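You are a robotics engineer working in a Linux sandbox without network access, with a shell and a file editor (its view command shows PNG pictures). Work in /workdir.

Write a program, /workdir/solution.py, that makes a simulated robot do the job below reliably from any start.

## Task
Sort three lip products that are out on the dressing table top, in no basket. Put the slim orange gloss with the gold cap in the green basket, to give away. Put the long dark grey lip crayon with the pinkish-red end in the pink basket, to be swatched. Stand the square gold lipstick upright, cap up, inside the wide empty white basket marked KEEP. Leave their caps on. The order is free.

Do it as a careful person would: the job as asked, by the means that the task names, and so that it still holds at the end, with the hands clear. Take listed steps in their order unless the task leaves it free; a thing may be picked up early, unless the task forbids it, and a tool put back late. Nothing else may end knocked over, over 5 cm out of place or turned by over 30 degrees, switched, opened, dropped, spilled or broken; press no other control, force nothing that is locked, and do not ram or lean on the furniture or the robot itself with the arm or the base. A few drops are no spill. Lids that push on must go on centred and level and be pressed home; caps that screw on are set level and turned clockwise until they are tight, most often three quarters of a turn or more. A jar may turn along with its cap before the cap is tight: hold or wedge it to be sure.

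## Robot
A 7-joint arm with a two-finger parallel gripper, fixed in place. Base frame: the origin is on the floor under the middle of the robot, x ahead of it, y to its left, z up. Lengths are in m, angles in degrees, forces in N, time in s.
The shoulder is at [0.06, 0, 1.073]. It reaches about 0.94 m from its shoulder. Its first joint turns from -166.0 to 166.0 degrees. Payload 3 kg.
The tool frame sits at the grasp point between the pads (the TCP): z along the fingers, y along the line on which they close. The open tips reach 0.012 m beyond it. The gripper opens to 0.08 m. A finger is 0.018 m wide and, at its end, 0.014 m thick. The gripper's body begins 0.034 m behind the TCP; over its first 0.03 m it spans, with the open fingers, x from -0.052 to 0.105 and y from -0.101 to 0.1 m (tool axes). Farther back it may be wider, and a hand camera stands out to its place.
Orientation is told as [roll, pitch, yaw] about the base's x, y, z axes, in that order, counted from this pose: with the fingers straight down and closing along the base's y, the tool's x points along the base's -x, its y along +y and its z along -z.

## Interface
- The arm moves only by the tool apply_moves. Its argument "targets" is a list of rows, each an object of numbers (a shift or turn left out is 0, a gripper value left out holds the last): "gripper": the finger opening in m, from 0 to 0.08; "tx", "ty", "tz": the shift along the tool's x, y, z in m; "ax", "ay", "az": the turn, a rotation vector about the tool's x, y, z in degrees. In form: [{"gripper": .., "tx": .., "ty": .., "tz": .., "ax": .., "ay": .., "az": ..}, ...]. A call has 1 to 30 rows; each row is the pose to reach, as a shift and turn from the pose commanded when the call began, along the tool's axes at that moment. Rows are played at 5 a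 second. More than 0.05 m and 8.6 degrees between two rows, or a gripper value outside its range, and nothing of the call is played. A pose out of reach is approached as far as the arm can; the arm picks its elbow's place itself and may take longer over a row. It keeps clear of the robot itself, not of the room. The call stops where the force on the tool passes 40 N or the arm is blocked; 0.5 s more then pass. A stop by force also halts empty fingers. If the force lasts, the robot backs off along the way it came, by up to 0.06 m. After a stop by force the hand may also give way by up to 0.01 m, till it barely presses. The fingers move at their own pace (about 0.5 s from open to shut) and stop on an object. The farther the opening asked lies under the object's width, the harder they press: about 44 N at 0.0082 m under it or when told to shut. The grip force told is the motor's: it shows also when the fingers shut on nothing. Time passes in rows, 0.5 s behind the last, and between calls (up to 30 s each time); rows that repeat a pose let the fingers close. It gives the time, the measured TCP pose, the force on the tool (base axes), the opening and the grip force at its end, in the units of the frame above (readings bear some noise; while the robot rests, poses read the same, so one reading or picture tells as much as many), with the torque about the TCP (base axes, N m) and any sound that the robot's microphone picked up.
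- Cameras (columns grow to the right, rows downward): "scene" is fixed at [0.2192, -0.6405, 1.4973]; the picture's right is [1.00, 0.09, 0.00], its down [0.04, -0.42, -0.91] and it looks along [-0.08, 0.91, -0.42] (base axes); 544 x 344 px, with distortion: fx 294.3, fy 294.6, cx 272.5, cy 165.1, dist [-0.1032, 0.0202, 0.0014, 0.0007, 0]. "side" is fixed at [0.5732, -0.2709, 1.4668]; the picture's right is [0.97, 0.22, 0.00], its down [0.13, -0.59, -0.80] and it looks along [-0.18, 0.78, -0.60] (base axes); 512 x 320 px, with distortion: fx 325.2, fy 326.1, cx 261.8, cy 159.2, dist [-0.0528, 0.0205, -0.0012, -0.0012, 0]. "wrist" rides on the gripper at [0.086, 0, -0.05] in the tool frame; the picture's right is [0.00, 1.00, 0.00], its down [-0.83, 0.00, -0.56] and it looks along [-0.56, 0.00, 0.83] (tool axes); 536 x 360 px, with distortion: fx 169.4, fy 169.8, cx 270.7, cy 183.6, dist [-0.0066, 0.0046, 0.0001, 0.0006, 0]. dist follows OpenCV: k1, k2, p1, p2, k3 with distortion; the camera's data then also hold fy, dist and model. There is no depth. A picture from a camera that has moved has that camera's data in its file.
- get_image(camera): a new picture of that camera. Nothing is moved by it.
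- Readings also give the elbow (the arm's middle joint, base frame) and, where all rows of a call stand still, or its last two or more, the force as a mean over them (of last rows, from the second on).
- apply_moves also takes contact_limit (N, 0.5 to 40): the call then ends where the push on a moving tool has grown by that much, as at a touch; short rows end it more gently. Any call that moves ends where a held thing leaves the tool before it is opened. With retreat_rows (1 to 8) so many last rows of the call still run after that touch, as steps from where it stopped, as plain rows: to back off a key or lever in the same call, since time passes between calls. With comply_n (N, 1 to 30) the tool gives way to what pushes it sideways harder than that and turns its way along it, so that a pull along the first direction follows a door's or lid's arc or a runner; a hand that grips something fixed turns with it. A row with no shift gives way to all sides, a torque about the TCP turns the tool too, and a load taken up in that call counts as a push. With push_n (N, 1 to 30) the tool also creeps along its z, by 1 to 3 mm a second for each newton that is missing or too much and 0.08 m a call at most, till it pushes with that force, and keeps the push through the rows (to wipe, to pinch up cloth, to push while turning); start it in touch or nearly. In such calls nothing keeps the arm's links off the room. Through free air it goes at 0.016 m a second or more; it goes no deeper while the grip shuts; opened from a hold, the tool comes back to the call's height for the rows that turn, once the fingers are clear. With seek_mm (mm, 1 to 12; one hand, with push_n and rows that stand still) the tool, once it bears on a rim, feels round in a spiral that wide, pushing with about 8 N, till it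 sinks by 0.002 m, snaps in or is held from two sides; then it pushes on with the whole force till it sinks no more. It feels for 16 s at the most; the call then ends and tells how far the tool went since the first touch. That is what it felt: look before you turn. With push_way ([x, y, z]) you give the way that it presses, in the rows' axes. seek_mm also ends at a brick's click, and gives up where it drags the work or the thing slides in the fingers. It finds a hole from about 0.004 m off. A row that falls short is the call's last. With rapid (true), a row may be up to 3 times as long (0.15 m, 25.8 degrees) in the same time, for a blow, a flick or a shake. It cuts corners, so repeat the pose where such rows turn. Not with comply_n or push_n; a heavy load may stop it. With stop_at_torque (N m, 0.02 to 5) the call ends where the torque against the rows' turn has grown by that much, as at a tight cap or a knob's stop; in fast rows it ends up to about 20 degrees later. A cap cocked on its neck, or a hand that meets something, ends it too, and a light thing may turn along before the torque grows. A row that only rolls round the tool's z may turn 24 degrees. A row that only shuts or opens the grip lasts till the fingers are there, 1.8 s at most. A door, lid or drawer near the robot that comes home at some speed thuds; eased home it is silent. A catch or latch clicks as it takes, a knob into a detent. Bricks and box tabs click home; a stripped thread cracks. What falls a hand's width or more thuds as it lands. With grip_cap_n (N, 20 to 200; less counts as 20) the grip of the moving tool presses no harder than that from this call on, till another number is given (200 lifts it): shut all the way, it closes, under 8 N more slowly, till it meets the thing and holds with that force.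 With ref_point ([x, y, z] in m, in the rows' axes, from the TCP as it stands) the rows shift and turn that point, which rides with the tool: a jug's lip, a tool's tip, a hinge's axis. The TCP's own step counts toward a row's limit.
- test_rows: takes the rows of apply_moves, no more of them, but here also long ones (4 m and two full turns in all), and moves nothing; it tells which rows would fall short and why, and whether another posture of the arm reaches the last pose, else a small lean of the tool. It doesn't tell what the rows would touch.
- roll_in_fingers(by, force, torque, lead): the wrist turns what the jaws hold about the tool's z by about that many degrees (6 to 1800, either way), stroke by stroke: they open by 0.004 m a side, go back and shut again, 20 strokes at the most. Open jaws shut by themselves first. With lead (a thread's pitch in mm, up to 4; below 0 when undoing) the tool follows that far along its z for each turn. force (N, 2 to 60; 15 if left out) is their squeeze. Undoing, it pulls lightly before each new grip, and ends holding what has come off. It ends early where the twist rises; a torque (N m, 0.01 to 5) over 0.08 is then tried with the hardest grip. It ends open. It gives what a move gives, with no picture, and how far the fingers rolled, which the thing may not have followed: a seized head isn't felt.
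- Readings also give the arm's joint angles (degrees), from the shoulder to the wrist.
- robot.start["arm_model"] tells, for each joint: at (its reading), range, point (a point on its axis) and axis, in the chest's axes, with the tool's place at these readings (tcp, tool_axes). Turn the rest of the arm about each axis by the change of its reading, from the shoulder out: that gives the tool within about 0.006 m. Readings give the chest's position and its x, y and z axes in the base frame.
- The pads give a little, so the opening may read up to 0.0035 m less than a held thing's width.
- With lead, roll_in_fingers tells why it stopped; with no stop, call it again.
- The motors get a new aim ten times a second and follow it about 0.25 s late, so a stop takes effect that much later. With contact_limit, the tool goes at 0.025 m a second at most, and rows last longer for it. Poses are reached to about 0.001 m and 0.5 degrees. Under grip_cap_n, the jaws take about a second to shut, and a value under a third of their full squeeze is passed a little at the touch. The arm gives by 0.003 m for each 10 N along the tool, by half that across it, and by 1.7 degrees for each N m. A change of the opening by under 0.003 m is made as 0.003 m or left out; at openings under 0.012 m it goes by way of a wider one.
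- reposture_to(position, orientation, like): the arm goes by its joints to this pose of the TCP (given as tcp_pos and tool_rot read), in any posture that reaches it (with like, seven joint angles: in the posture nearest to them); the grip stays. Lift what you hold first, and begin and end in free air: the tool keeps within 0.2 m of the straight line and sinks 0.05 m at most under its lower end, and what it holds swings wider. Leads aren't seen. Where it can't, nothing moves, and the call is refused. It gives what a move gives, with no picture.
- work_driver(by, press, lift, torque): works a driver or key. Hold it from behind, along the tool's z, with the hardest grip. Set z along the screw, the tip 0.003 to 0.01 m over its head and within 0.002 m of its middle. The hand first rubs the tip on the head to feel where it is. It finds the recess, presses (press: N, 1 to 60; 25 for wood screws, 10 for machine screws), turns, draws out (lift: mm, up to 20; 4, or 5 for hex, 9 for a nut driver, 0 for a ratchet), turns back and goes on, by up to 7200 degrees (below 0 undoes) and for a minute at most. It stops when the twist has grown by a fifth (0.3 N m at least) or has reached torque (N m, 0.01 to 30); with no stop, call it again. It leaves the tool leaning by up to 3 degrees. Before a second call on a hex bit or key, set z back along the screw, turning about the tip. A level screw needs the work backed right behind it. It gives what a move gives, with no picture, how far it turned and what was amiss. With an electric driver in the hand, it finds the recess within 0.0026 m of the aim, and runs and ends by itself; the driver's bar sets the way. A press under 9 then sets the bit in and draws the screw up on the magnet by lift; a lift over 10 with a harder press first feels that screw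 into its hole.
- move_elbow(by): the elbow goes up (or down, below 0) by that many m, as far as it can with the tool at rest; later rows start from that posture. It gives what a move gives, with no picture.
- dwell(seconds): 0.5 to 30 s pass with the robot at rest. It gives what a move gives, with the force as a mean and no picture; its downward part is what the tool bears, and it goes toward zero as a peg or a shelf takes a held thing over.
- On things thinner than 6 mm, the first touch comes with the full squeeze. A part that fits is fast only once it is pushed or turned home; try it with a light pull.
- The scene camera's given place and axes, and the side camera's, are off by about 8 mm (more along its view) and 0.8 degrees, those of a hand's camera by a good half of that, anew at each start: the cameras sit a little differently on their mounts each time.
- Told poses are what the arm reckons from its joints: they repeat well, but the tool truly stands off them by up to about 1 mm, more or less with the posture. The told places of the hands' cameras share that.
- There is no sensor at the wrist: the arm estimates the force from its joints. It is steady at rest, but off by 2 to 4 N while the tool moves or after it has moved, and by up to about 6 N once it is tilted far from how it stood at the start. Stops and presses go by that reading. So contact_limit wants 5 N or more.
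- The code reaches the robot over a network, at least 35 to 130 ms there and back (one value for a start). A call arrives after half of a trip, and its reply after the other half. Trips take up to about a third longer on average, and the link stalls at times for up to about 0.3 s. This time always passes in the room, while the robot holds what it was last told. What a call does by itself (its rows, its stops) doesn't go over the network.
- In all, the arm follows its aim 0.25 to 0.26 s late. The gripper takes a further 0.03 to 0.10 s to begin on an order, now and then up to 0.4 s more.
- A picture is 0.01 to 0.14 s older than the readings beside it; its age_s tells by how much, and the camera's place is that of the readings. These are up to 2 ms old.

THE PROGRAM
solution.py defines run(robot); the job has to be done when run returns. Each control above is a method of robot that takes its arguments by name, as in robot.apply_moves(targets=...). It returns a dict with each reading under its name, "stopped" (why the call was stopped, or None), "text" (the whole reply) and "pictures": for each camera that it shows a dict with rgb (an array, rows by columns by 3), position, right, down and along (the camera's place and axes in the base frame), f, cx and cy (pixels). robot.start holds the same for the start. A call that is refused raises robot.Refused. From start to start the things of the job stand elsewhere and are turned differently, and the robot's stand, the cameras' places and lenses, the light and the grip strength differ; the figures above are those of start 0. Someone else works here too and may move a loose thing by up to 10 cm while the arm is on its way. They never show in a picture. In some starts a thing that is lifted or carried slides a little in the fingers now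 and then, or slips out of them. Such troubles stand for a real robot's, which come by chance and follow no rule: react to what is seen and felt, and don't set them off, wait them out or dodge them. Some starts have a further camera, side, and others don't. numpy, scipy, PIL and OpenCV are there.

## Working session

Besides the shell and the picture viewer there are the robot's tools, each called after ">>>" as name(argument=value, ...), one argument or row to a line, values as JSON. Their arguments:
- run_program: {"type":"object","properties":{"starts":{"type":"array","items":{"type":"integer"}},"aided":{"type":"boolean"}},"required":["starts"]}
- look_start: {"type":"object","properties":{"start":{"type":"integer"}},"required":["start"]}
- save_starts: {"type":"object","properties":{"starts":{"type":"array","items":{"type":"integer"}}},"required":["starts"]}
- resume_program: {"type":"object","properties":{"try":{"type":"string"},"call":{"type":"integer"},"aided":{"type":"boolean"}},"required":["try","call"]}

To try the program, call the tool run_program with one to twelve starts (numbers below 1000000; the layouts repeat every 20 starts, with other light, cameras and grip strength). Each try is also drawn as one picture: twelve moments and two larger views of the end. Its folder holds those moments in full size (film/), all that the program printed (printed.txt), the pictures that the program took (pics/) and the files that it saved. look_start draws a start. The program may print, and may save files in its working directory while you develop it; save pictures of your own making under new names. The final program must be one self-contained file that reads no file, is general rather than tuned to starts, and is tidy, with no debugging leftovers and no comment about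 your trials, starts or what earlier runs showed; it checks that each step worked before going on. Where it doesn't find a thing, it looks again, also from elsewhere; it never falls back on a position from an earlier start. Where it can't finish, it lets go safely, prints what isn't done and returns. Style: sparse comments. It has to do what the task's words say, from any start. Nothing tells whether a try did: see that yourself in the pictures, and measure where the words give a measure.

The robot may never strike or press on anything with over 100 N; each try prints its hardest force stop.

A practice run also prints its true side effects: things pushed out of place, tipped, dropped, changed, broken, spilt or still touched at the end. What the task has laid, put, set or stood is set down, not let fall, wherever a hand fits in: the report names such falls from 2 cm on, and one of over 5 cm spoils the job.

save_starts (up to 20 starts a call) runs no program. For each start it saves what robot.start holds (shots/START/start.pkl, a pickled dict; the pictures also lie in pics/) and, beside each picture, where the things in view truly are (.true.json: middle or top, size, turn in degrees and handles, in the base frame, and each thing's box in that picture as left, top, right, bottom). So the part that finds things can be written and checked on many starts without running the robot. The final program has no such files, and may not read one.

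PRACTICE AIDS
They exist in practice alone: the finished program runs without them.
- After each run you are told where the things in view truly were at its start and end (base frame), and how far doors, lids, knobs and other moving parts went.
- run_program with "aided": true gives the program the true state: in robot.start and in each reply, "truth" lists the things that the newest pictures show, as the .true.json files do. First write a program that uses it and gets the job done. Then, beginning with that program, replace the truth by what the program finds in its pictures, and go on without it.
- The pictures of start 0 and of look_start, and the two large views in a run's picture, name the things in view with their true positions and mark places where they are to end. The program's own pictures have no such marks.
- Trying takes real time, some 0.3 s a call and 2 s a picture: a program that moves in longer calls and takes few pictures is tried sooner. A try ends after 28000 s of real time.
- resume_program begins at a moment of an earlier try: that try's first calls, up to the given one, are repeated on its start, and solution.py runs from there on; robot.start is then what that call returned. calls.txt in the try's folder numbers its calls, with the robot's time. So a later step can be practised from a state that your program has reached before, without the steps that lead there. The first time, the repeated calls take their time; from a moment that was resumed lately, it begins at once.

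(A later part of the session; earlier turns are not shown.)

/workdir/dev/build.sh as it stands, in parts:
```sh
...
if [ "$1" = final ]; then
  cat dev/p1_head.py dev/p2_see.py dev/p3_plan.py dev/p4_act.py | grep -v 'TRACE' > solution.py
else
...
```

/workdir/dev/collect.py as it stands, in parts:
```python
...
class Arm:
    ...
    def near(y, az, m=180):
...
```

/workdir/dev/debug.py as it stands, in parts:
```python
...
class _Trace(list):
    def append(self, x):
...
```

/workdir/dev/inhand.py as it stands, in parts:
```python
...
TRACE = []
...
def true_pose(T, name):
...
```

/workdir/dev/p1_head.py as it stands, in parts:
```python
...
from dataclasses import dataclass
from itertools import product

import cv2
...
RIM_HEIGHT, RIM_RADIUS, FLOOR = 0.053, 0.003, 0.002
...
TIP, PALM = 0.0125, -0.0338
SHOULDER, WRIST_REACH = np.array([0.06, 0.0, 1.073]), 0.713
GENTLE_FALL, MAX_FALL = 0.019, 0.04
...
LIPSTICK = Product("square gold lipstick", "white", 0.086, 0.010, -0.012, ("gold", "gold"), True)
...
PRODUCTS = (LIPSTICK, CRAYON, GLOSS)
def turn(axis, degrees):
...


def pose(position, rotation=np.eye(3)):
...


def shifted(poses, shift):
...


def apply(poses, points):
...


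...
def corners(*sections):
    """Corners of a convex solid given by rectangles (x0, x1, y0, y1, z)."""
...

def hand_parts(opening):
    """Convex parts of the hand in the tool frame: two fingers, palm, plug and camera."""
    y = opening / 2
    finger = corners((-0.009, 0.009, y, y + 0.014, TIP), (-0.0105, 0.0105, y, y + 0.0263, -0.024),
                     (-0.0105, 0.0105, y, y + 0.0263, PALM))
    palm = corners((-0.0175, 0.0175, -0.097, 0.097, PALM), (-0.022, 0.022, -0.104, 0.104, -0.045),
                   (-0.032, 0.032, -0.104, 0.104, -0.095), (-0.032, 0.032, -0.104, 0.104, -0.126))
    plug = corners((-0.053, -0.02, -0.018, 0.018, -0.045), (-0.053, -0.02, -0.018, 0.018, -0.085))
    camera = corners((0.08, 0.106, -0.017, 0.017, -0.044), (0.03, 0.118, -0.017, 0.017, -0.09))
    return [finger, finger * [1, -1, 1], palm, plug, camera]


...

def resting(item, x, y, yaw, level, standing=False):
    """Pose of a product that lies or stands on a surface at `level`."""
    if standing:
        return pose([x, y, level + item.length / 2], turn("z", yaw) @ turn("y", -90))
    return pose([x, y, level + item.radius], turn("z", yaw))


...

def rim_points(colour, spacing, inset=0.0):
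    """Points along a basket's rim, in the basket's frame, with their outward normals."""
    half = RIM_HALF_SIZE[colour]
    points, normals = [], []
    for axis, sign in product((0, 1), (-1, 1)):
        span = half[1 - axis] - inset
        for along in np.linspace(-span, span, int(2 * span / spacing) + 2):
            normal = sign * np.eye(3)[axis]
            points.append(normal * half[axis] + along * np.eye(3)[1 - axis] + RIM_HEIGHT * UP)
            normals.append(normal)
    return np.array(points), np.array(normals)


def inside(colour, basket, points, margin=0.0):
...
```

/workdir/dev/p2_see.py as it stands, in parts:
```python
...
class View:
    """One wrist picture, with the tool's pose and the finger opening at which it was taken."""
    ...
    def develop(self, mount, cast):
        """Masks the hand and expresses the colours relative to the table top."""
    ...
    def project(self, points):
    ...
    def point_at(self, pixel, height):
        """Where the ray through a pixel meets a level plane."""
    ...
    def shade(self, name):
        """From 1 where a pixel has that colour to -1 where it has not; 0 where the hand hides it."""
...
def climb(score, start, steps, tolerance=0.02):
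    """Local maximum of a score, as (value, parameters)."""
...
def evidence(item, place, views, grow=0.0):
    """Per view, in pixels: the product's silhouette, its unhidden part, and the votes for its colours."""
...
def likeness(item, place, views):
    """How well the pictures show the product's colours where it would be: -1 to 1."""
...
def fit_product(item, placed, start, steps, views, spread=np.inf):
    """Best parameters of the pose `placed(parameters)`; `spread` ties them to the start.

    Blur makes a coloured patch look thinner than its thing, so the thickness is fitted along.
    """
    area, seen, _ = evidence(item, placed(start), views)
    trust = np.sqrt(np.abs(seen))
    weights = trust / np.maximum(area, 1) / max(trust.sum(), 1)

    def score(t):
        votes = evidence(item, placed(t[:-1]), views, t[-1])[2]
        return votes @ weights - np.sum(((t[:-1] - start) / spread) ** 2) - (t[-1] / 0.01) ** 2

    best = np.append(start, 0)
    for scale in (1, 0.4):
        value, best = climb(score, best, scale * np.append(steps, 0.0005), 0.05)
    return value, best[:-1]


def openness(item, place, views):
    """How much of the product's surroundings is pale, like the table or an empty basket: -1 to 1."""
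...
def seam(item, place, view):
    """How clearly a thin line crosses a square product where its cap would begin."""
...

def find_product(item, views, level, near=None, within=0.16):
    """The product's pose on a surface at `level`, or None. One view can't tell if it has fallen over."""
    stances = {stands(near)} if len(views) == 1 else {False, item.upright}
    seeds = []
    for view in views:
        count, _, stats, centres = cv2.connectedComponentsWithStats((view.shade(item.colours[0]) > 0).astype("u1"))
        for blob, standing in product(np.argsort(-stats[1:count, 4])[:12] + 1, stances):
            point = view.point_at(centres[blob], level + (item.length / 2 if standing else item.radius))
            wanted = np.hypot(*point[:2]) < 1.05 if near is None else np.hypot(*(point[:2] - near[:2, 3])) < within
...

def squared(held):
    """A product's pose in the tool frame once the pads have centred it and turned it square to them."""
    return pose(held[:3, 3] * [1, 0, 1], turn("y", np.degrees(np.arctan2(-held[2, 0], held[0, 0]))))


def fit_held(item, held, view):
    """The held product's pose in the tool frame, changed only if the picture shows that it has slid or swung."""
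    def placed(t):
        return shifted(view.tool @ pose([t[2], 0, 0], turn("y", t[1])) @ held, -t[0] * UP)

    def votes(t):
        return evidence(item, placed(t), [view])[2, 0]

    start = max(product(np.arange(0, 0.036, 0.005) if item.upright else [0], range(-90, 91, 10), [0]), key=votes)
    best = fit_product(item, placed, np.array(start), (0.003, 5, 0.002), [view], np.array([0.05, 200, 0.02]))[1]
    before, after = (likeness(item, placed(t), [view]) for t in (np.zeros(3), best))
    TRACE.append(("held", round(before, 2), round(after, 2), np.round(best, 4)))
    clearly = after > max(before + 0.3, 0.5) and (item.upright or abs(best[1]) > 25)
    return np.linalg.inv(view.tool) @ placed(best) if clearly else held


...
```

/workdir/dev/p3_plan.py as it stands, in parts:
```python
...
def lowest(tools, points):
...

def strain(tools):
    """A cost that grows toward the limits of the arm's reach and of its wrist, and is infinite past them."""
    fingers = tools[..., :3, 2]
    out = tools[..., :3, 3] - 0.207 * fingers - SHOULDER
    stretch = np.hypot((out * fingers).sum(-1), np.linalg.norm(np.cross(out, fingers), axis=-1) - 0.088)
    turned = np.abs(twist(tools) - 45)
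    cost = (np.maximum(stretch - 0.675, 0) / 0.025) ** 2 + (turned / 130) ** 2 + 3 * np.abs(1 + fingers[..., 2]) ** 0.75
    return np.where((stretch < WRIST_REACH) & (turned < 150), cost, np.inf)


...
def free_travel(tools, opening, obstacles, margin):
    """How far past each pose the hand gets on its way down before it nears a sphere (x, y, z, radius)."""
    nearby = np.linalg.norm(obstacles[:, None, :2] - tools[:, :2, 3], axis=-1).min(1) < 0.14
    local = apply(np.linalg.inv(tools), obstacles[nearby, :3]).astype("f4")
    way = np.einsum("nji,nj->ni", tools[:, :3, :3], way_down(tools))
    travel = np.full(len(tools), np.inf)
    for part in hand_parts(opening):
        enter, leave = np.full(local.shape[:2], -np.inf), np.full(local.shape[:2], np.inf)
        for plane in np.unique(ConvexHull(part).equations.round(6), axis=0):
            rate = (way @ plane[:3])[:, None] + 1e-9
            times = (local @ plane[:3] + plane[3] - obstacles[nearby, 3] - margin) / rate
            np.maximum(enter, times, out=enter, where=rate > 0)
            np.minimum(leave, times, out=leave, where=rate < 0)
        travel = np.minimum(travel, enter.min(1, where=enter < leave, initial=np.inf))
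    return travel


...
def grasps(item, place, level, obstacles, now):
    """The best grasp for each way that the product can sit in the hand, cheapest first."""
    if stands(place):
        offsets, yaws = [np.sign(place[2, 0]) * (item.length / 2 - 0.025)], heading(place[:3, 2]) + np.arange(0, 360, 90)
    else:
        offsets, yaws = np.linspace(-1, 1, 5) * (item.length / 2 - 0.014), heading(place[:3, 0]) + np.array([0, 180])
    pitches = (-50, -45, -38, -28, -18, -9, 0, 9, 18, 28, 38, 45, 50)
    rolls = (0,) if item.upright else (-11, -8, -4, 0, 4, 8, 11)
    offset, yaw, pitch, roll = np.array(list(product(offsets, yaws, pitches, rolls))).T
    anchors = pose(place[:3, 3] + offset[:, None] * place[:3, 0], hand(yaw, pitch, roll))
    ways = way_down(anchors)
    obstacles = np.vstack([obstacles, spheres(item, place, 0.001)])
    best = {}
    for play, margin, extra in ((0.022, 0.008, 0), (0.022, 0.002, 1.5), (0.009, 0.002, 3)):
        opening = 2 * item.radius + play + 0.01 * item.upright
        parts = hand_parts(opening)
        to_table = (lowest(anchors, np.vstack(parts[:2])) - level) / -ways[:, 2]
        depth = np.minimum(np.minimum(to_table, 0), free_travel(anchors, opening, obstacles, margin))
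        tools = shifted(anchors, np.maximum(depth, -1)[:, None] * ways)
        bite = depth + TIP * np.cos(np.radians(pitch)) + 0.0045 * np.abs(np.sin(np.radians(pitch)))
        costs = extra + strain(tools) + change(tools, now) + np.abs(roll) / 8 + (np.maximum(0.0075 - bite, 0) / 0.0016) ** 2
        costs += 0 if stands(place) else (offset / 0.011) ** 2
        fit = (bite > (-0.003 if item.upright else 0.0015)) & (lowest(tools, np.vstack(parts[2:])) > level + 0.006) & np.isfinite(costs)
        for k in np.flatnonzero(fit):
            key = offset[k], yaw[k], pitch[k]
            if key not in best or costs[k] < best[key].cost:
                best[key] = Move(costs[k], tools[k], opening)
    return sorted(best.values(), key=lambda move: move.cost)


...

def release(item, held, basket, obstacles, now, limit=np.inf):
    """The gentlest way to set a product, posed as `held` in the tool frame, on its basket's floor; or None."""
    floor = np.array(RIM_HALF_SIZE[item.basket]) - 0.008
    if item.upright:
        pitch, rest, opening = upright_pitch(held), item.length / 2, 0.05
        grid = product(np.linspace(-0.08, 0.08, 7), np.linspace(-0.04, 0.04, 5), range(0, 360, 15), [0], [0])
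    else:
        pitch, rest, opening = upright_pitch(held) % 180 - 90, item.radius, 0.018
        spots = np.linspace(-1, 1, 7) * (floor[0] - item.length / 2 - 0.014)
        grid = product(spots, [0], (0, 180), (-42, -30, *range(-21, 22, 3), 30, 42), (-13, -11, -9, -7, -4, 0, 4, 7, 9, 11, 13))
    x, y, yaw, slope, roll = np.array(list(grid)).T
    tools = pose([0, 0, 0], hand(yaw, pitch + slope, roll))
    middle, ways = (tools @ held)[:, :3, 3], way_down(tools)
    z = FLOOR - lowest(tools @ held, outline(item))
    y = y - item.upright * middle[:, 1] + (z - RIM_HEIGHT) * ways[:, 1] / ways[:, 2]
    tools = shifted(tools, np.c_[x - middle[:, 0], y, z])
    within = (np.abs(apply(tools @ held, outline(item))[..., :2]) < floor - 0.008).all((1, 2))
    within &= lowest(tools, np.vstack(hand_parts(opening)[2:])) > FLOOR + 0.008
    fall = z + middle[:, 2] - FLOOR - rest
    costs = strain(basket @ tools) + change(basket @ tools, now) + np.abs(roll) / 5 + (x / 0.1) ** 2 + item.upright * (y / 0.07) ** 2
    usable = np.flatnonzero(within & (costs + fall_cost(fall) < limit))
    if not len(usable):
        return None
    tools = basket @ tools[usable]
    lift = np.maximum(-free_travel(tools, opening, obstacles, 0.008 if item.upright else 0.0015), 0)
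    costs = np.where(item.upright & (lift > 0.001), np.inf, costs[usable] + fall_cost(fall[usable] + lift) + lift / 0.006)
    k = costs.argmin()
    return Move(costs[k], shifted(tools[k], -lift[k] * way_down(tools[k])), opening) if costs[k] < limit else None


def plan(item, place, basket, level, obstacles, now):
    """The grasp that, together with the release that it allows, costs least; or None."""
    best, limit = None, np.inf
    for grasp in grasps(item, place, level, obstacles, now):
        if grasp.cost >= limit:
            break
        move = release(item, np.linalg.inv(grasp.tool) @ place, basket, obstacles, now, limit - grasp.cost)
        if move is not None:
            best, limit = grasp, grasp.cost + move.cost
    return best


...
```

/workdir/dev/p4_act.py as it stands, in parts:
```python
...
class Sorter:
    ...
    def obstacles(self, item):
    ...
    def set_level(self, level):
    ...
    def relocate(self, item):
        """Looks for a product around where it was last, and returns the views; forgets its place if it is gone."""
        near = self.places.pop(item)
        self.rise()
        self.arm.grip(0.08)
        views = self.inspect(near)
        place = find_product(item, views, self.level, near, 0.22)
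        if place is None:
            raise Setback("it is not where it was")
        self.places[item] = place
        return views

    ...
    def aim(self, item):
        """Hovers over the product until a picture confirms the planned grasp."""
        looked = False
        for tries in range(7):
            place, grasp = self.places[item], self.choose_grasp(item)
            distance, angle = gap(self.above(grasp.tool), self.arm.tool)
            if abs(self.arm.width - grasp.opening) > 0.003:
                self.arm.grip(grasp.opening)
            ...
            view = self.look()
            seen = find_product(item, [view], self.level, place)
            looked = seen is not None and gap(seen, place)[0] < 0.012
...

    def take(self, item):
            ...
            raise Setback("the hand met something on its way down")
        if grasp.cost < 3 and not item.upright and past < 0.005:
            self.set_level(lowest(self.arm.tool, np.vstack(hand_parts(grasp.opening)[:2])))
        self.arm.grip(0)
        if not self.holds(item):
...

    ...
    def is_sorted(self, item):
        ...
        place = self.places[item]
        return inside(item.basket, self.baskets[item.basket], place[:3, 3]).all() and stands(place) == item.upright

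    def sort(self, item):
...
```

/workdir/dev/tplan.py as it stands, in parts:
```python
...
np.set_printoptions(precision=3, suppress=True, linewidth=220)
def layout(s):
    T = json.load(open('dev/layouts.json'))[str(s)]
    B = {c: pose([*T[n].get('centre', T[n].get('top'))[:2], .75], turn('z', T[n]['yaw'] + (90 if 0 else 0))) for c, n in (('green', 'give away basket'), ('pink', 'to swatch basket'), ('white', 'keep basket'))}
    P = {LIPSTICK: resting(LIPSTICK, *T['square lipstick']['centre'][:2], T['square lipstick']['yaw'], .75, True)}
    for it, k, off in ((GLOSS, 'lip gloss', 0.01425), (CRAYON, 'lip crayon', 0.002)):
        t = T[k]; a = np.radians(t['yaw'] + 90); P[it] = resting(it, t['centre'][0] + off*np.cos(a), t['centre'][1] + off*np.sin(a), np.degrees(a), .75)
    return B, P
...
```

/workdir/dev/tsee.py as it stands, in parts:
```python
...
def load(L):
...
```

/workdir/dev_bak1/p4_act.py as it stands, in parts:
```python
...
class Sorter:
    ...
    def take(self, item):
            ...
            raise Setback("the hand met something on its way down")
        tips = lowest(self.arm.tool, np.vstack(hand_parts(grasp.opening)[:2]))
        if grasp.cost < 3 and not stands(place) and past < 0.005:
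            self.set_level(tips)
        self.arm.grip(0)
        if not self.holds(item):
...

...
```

View /workdir/runs/015_start60/film.png

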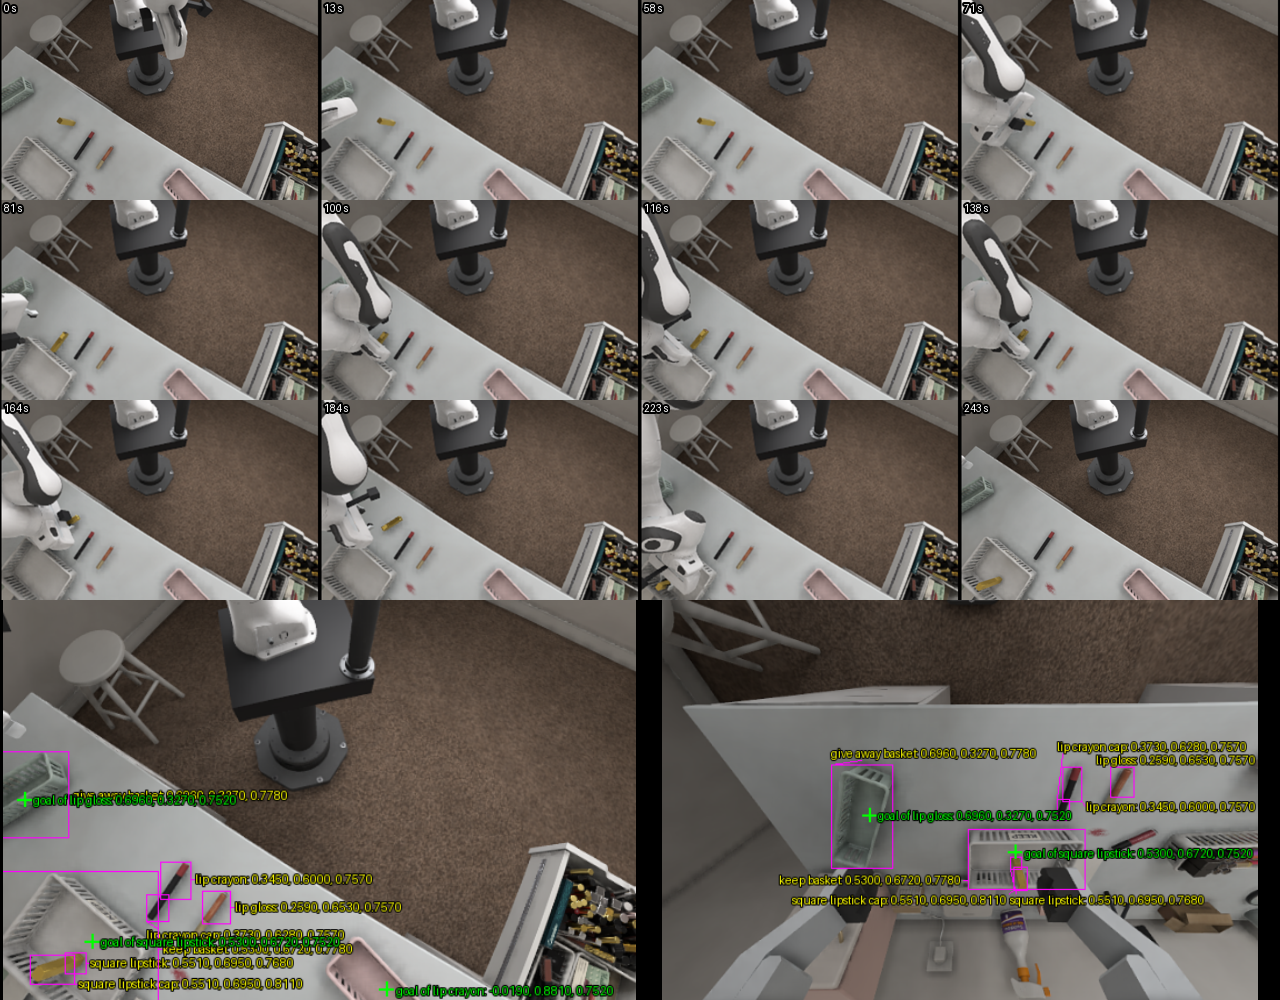

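```bash
cd /workdir; python3 - <<'E'
def sub(s, a, b):
    assert s.count(a) == 1, (s.count(a), a)
    return s.replace(a, b)

s = open('dev/p1_head.py').read()
s = sub(s, "two fingers, palm, plug and camera.", "two fingers, palm, plug, camera and wrist.")
s = sub(s, "    return [finger, finger * [1, -1, 1], palm, plug, camera]", '''    wrist = corners((-0.05, 0.05, -0.05, 0.05, -0.126), (-0.11, 0.11, -0.06, 0.06, -0.16),
                    (-0.143, 0.143, -0.06, 0.06, -0.195), (-0.143, 0.143, -0.06, 0.06, -0.25))
    return [finger, finger * [1, -1, 1], palm, plug, camera, wrist]''')
a, b = s.index('def resting('), s.index('def rim_points(')
s = s[:a] + '''def resting(item, level, tilt):
    """Pose of a product at the origin, on a surface at `level`, with its cap's end raised by `tilt`."""
    axes = turn("y", -tilt)
    return pose([0, 0, level + np.abs(axes[2]) @ [item.length / 2, 0, item.radius]], axes)


def stands(place):
    return place[2, 0] > 0.97


''' + s[b:]
open('dev/p1_head.py', 'w').write(s)

s = open('dev/p2_see.py').read()
a, b = s.index('def find_product('), s.index('def squared(')
s = s[:a] + '''def search(item, views, stances, near, within, loose=False):
    """The product's best match and pose, from stances that may shift and turn, and if `loose` also rise and tilt."""
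    def placed(stance, t):
        x, y, yaw, rise, tilt = (*t, 0, 0)[:5]
        return pose([x, y, rise], turn("z", yaw)) @ stance @ pose([0, 0, 0], turn("y", tilt))

    patch = np.array([[0 if item.upright else (item.split - item.length / 2) / 2, 0, 0]])
    seeds = []
    for view in views:
        count, _, stats, centres = cv2.connectedComponentsWithStats((view.shade(item.colours[0]) > 0).astype("u1"))
        for blob, stance in product(np.argsort(-stats[1:count, 4])[:12] + 1, stances):
            anchor = apply(stance, patch)[0]
            point = view.point_at(centres[blob], anchor[2])
            if stats[blob, 4] >= 8 and np.hypot(*(point - near)[:2]) < within:
                tries = [(*(point - turn("z", yaw) @ anchor)[:2], yaw) for yaw in range(0, 90 if stands(stance) else 360, 12)]
                start = max(tries, key=lambda t: likeness(item, placed(stance, t), [view]))
                place = placed(stance, start)
                seeds.append((likeness(item, place, views) + openness(item, place, [view]), stance, start))
    results = [(0, None)]
    for _, stance, start in sorted(seeds, key=lambda seed: -seed[0])[:4]:
        steps = (0.003, 0.003, 25 if stands(stance) else 5) + (0.003, 8) * loose
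        place = placed(stance, fit_product(item, partial(placed, stance), start + (0, 0) * loose, steps, views))
        match, room = likeness(item, place, views), openness(item, place, views)
        TRACE.append((item.name, round(match, 2), round(room, 2), loose, np.round(place[:3, 3], 3), np.round(place[:3, 0], 2)))
        if min(match, room) > 0.1 and match + room > 0.8:
            results.append((match + 0.3 * room, place))
    score, place = max(results, key=lambda result: result[0])
    if score and item.upright and not stands(place):
        ways = place, place @ pose([0, 0, 0], turn("z", 180))
        TRACE.append(("seam", [[round(float(seam(item, way, view)), 3) for view in views] for way in ways]))
        place = max(ways, key=lambda way: sum(seam(item, way, view) for view in views))
    return score, place


def find_product(item, views, level, near=SHOULDER, within=1.0):
    """The product's pose, or None; where it fits poorly on the table, it may lean on a rim or lie across one."""
    score, place = search(item, views, [resting(item, level, tilt) for tilt in (0, 90)[:1 + item.upright]], near, within)
    if score < 0.7:
        stances = [resting(item, level, 40), resting(item, level, -40), resting(item, level + RIM_HEIGHT, 0)]
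        other_score, other = search(item, views, stances, near, within, loose=True)
        if other_score > score + 0.15:
            return other
    return place


''' + s[b:]
s = sub(s, '''    area, seen, _ = evidence(item, placed(start), views)
''', '''    start = np.asarray(start, float)
    area, seen, _ = evidence(item, placed(start), views)
''')
s = sub(s, '''        value, best = climb(score, best, scale * np.append(steps, 0.0005), 0.05)
    return value, best[:-1]''', '''        best = climb(score, best, scale * np.append(steps, 0.0005), 0.05)[1]
    return best[:-1]''')
s = sub(s, "best = fit_product(item, placed, np.array(start), (0.003, 5, 0.002), [view], np.array([0.05, 200, 0.02]))[1]", "best = fit_product(item, placed, start, (0.003, 5, 0.002), [view], np.array([0.05, 200, 0.02]))")
open('dev/p2_see.py', 'w').write(s)

s = open('dev/p1_head.py').read()
s = sub(s, "from itertools import product\n", "from functools import partial\nfrom itertools import product\n")
open('dev/p1_head.py', 'w').write(s)

s = open('dev/p3_plan.py').read()
s = sub(s, "def strain(tools):", "def strain(tools, spare=0.0):")
s = sub(s, "np.where((stretch < WRIST_REACH) & (turned < 150), cost, np.inf)", "np.where((stretch < WRIST_REACH - spare) & (turned < 150 - 1000 * spare), cost, np.inf)")
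s = sub(s, '''    nearby = np.linalg.norm(obstacles[:, None, :2] - tools[:, :2, 3], axis=-1).min(1) < 0.14
''', '''    extent = 0.14 + 0.6 * np.maximum(np.hypot(*tools[:, :2, 2].T) - 0.5, 0)
    nearby = (np.linalg.norm(obstacles[:, None, :2] - tools[:, :2, 3], axis=-1) < extent).any(1)
''')
s = sub(s, "def release(item, held, basket, obstacles, now, limit=np.inf):", "def release(item, held, basket, obstacles, now, limit=np.inf, spare=0.0):")
s = sub(s, "> FLOOR + 0.008\n", "> FLOOR + 0.005 + spare\n")
s = sub(s, "costs = strain(basket @ tools) + change", "costs = strain(basket @ tools, spare) + change")
s = sub(s, "0.008 if item.upright else 0.0015), 0)", "0.005 + spare if item.upright else 0.0015), 0)")
s = sub(s, "now, limit - grasp.cost)", "now, limit - grasp.cost, 0.004)")
s = sub(s, "WRIST_REACH - spare", "WRIST_REACH - spare")
s = sub(s, "offsets, yaws = [np.sign(place[2, 0]) * (item.length / 2 - 0.025)], heading", "offsets, yaws = [item.length / 2 - 0.025], heading")
open('dev/p3_plan.py', 'w').write(s)

s = open('dev/p1_head.py').read()
s = sub(s, "np.array([0.06, 0.0, 1.073]), 0.713", "np.array([0.06, 0.0, 1.073]), 0.716")
open('dev/p1_head.py', 'w').write(s)

s = open('dev/p4_act.py').read()
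s = sub(s, "place = find_product(item, views, self.level, near, 0.22)", "place = find_product(item, views, self.level, near[:3, 3], 0.22)")
s = sub(s, "seen = find_product(item, [view], self.level, place)", "seen = search(item, [view], [shifted(place, -place[:3, 3] * [1, 1, 0])], place[:3, 3], 0.1)[1]")
s = sub(s, '''        if grasp.cost < 3 and not item.upright and past < 0.005:
            self.set_level(lowest(self.arm.tool, np.vstack(hand_parts(grasp.opening)[:2])))
''', '''        tips = lowest(self.arm.tool, np.vstack(hand_parts(grasp.opening)[:2]))
        if grasp.cost < 3 and not item.upright and past < 0.005 and abs(tips - self.level) < 0.007:
            self.set_level(tips)
''')
s = sub(s, '''        return inside(item.basket, self.baskets[item.basket], place[:3, 3]).all() and stands(place) == item.upright
''', '''        settled = stands(place) if item.upright else place[2, 3] < self.level + 0.025
        return settled and inside(item.basket, self.baskets[item.basket], place[:3, 3]).all()
''')
open('dev/p4_act.py', 'w').write(s)

s = open('dev/tplan.py').read()
s = s.replace("def layout(s):", "def rest(it, x, y, yaw, level, standing=False):\n    return pose([x, y, 0], turn('z', yaw)) @ resting(it, level, 90 * standing)\ndef layout(s):").replace("resting(LIPSTICK", "rest(LIPSTICK").replace("P[it] = resting(it, t", "P[it] = rest(it, t")
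open('dev/tplan.py', 'w').write(s)
E
cat > dev/tfind.py <<'E'
import sys, time; sys.path.insert(0,'dev')
from inhand import *
np.set_printoptions(precision=3)
def views(D, ks): return [View(D['log'][k]['picture'], D['log'][k]['tool'], D['log'][k]['width']).develop(*D['calibration']) for k in ks]
if __name__ == '__main__':
    D = pickle.load(open('runs/%s/log.pkl' % sys.argv[1], 'rb')); it = PRODUCTS[int(sys.argv[2])]
    for a in sys.argv[3:]:
        ks = list(map(int, a.split(','))); c, ax = true_pose(D['log'][ks[-1]]['T'], it.name); t0 = time.time(); TRACE.clear()
        p = find_product(it, views(D, ks), 0.75, c, 0.22)
        print(a, 'true', c, ax, 'found', None if p is None else (p[:3, 3], p[:3, 0]), '%.1fs' % (time.time() - t0))
        for t in TRACE: print('    ', *t)
E
dev/build.sh dev; python3 dev/tfind.py 015_start66 0 7,8 9,10 11,12,13,14,15,16
```

```text
1045 solution.py
7,8 true [0.511 0.546 0.789] [-0.4   -0.636  0.66 ] found (array([0.499, 0.525, 0.793]), array([-0., -0.,  1.])) 6.1s
     square gold lipstick 0.18 0.73 False [0.521 0.541 0.76 ] [-0.17 -0.98  0.  ]
     square gold lipstick 0.19 0.77 False [0.508 0.552 0.76 ] [-0.71 -0.71  0.  ]
     square gold lipstick 0.19 0.76 False [0.499 0.525 0.793] [-0. -0.  1.]
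     square gold lipstick 0.2 0.76 False [0.499 0.525 0.793] [-0. -0.  1.]
     square gold lipstick 0.25 0.73 True [0.515 0.536 0.773] [-0.08  0.73  0.68]
     square gold lipstick 0.25 0.73 True [0.515 0.536 0.773] [ 0.08 -0.72 -0.69]
     square gold lipstick 0.27 0.8 True [0.503 0.546 0.766] [0.58 0.39 0.71]
     square gold lipstick 0.27 0.8 True [0.503 0.546 0.766] [-0.58 -0.39 -0.71]
     seam [[0.059, 0.052], [0.007, 0.018]]
9,10 true [0.511 0.546 0.789] [-0.4   -0.636  0.66 ] found (array([0.511, 0.545, 0.79 ]), array([-0.39 , -0.634,  0.667])) 2.8s
     square gold lipstick -0.07 0.85 False [0.525 0.556 0.76 ] [-0.09 -1.    0.  ]
     square gold lipstick -0.02 0.88 False [0.5   0.526 0.793] [-0.  0.  1.]
     square gold lipstick -0.02 0.88 False [0.5   0.526 0.793] [-0.  0.  1.]
     square gold lipstick -0.07 0.83 False [0.518 0.565 0.76 ] [0.79 0.62 0.  ]
     square gold lipstick 0.81 0.97 True [0.511 0.545 0.79 ] [-0.39 -0.63  0.67]
     square gold lipstick 0.8 0.97 True [0.511 0.545 0.79 ] [ 0.39  0.63 -0.67]
     square gold lipstick 0.8 0.97 True [0.511 0.545 0.79 ] [-0.39 -0.64  0.67]
     square gold lipstick 0.8 0.97 True [0.511 0.545 0.79 ] [ 0.39  0.63 -0.67]
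     seam [[0.0, 0.002], [0.001, 0.001]]
11,12,13,14,15,16 true [0.511 0.546 0.789] [-0.4   -0.636  0.66 ] found (array([0.512, 0.544, 0.788]), array([-0.396, -0.627,  0.671])) 6.9s
     square gold lipstick -0.06 0.8 False [0.506 0.534 0.793] [-0.  0.  1.]
     square gold lipstick -0.14 0.93 False [0.502 0.575 0.76 ] [ 0.97 -0.25  0.  ]
     square gold lipstick -0.06 0.82 False [0.505 0.533 0.793] [-0.  0.  1.]
     square gold lipstick -0.14 0.93 False [0.502 0.575 0.76 ] [ 0.97 -0.25  0.  ]
     square gold lipstick 0.9 0.99 True [0.512 0.544 0.788] [-0.4  -0.63  0.67]
     square gold lipstick 0.9 0.99 True [0.512 0.544 0.788] [ 0.4   0.63 -0.67]
     square gold lipstick 0.9 0.99 True [0.512 0.544 0.788] [-0.4  -0.63  0.67]
     square gold lipstick 0.9 0.99 True [0.512 0.544 0.788] [ 0.4   0.63 -0.67]
     seam [[0.05, 0.003, 0.002, 0.001, 0.002, 0.009], [0.0, 0.009, 0.001, 0.001, 0.002, 0.003]]
```

```bash
cd /workdir; cat > dev/show.py <<'E'
import sys; sys.path.insert(0,'dev')
from tfind import *
D = pickle.load(open('runs/%s/log.pkl' % sys.argv[1], 'rb')); it = PRODUCTS[int(sys.argv[2])]; tiles = []
for k in map(int, sys.argv[3:]):
    v = views(D, [k])[0]; c, ax = true_pose(D['log'][k]['T'], it.name)
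    x, y = v.project(c).astype(int); x, y = np.clip(x, 80, 536 - 80), np.clip(y, 80, 360 - 80)
    a = D['log'][k]['picture']['rgb']; b = np.dstack([((v.shade(n)+1)*127).astype('u1') for n in (it.colours[0], it.colours[1], it.colours[1])])
    tiles.append(np.vstack([cv2.resize(i[y-80:y+80, x-80:x+80], None, fx=2, fy=2, interpolation=cv2.INTER_NEAREST) for i in (a, b)]))
cv2.imwrite('pics/show.png', np.hstack(tiles)[..., ::-1])
E
python3 dev/show.py 015_start66 0 7 8 9 10
```

```text
(no output)
```

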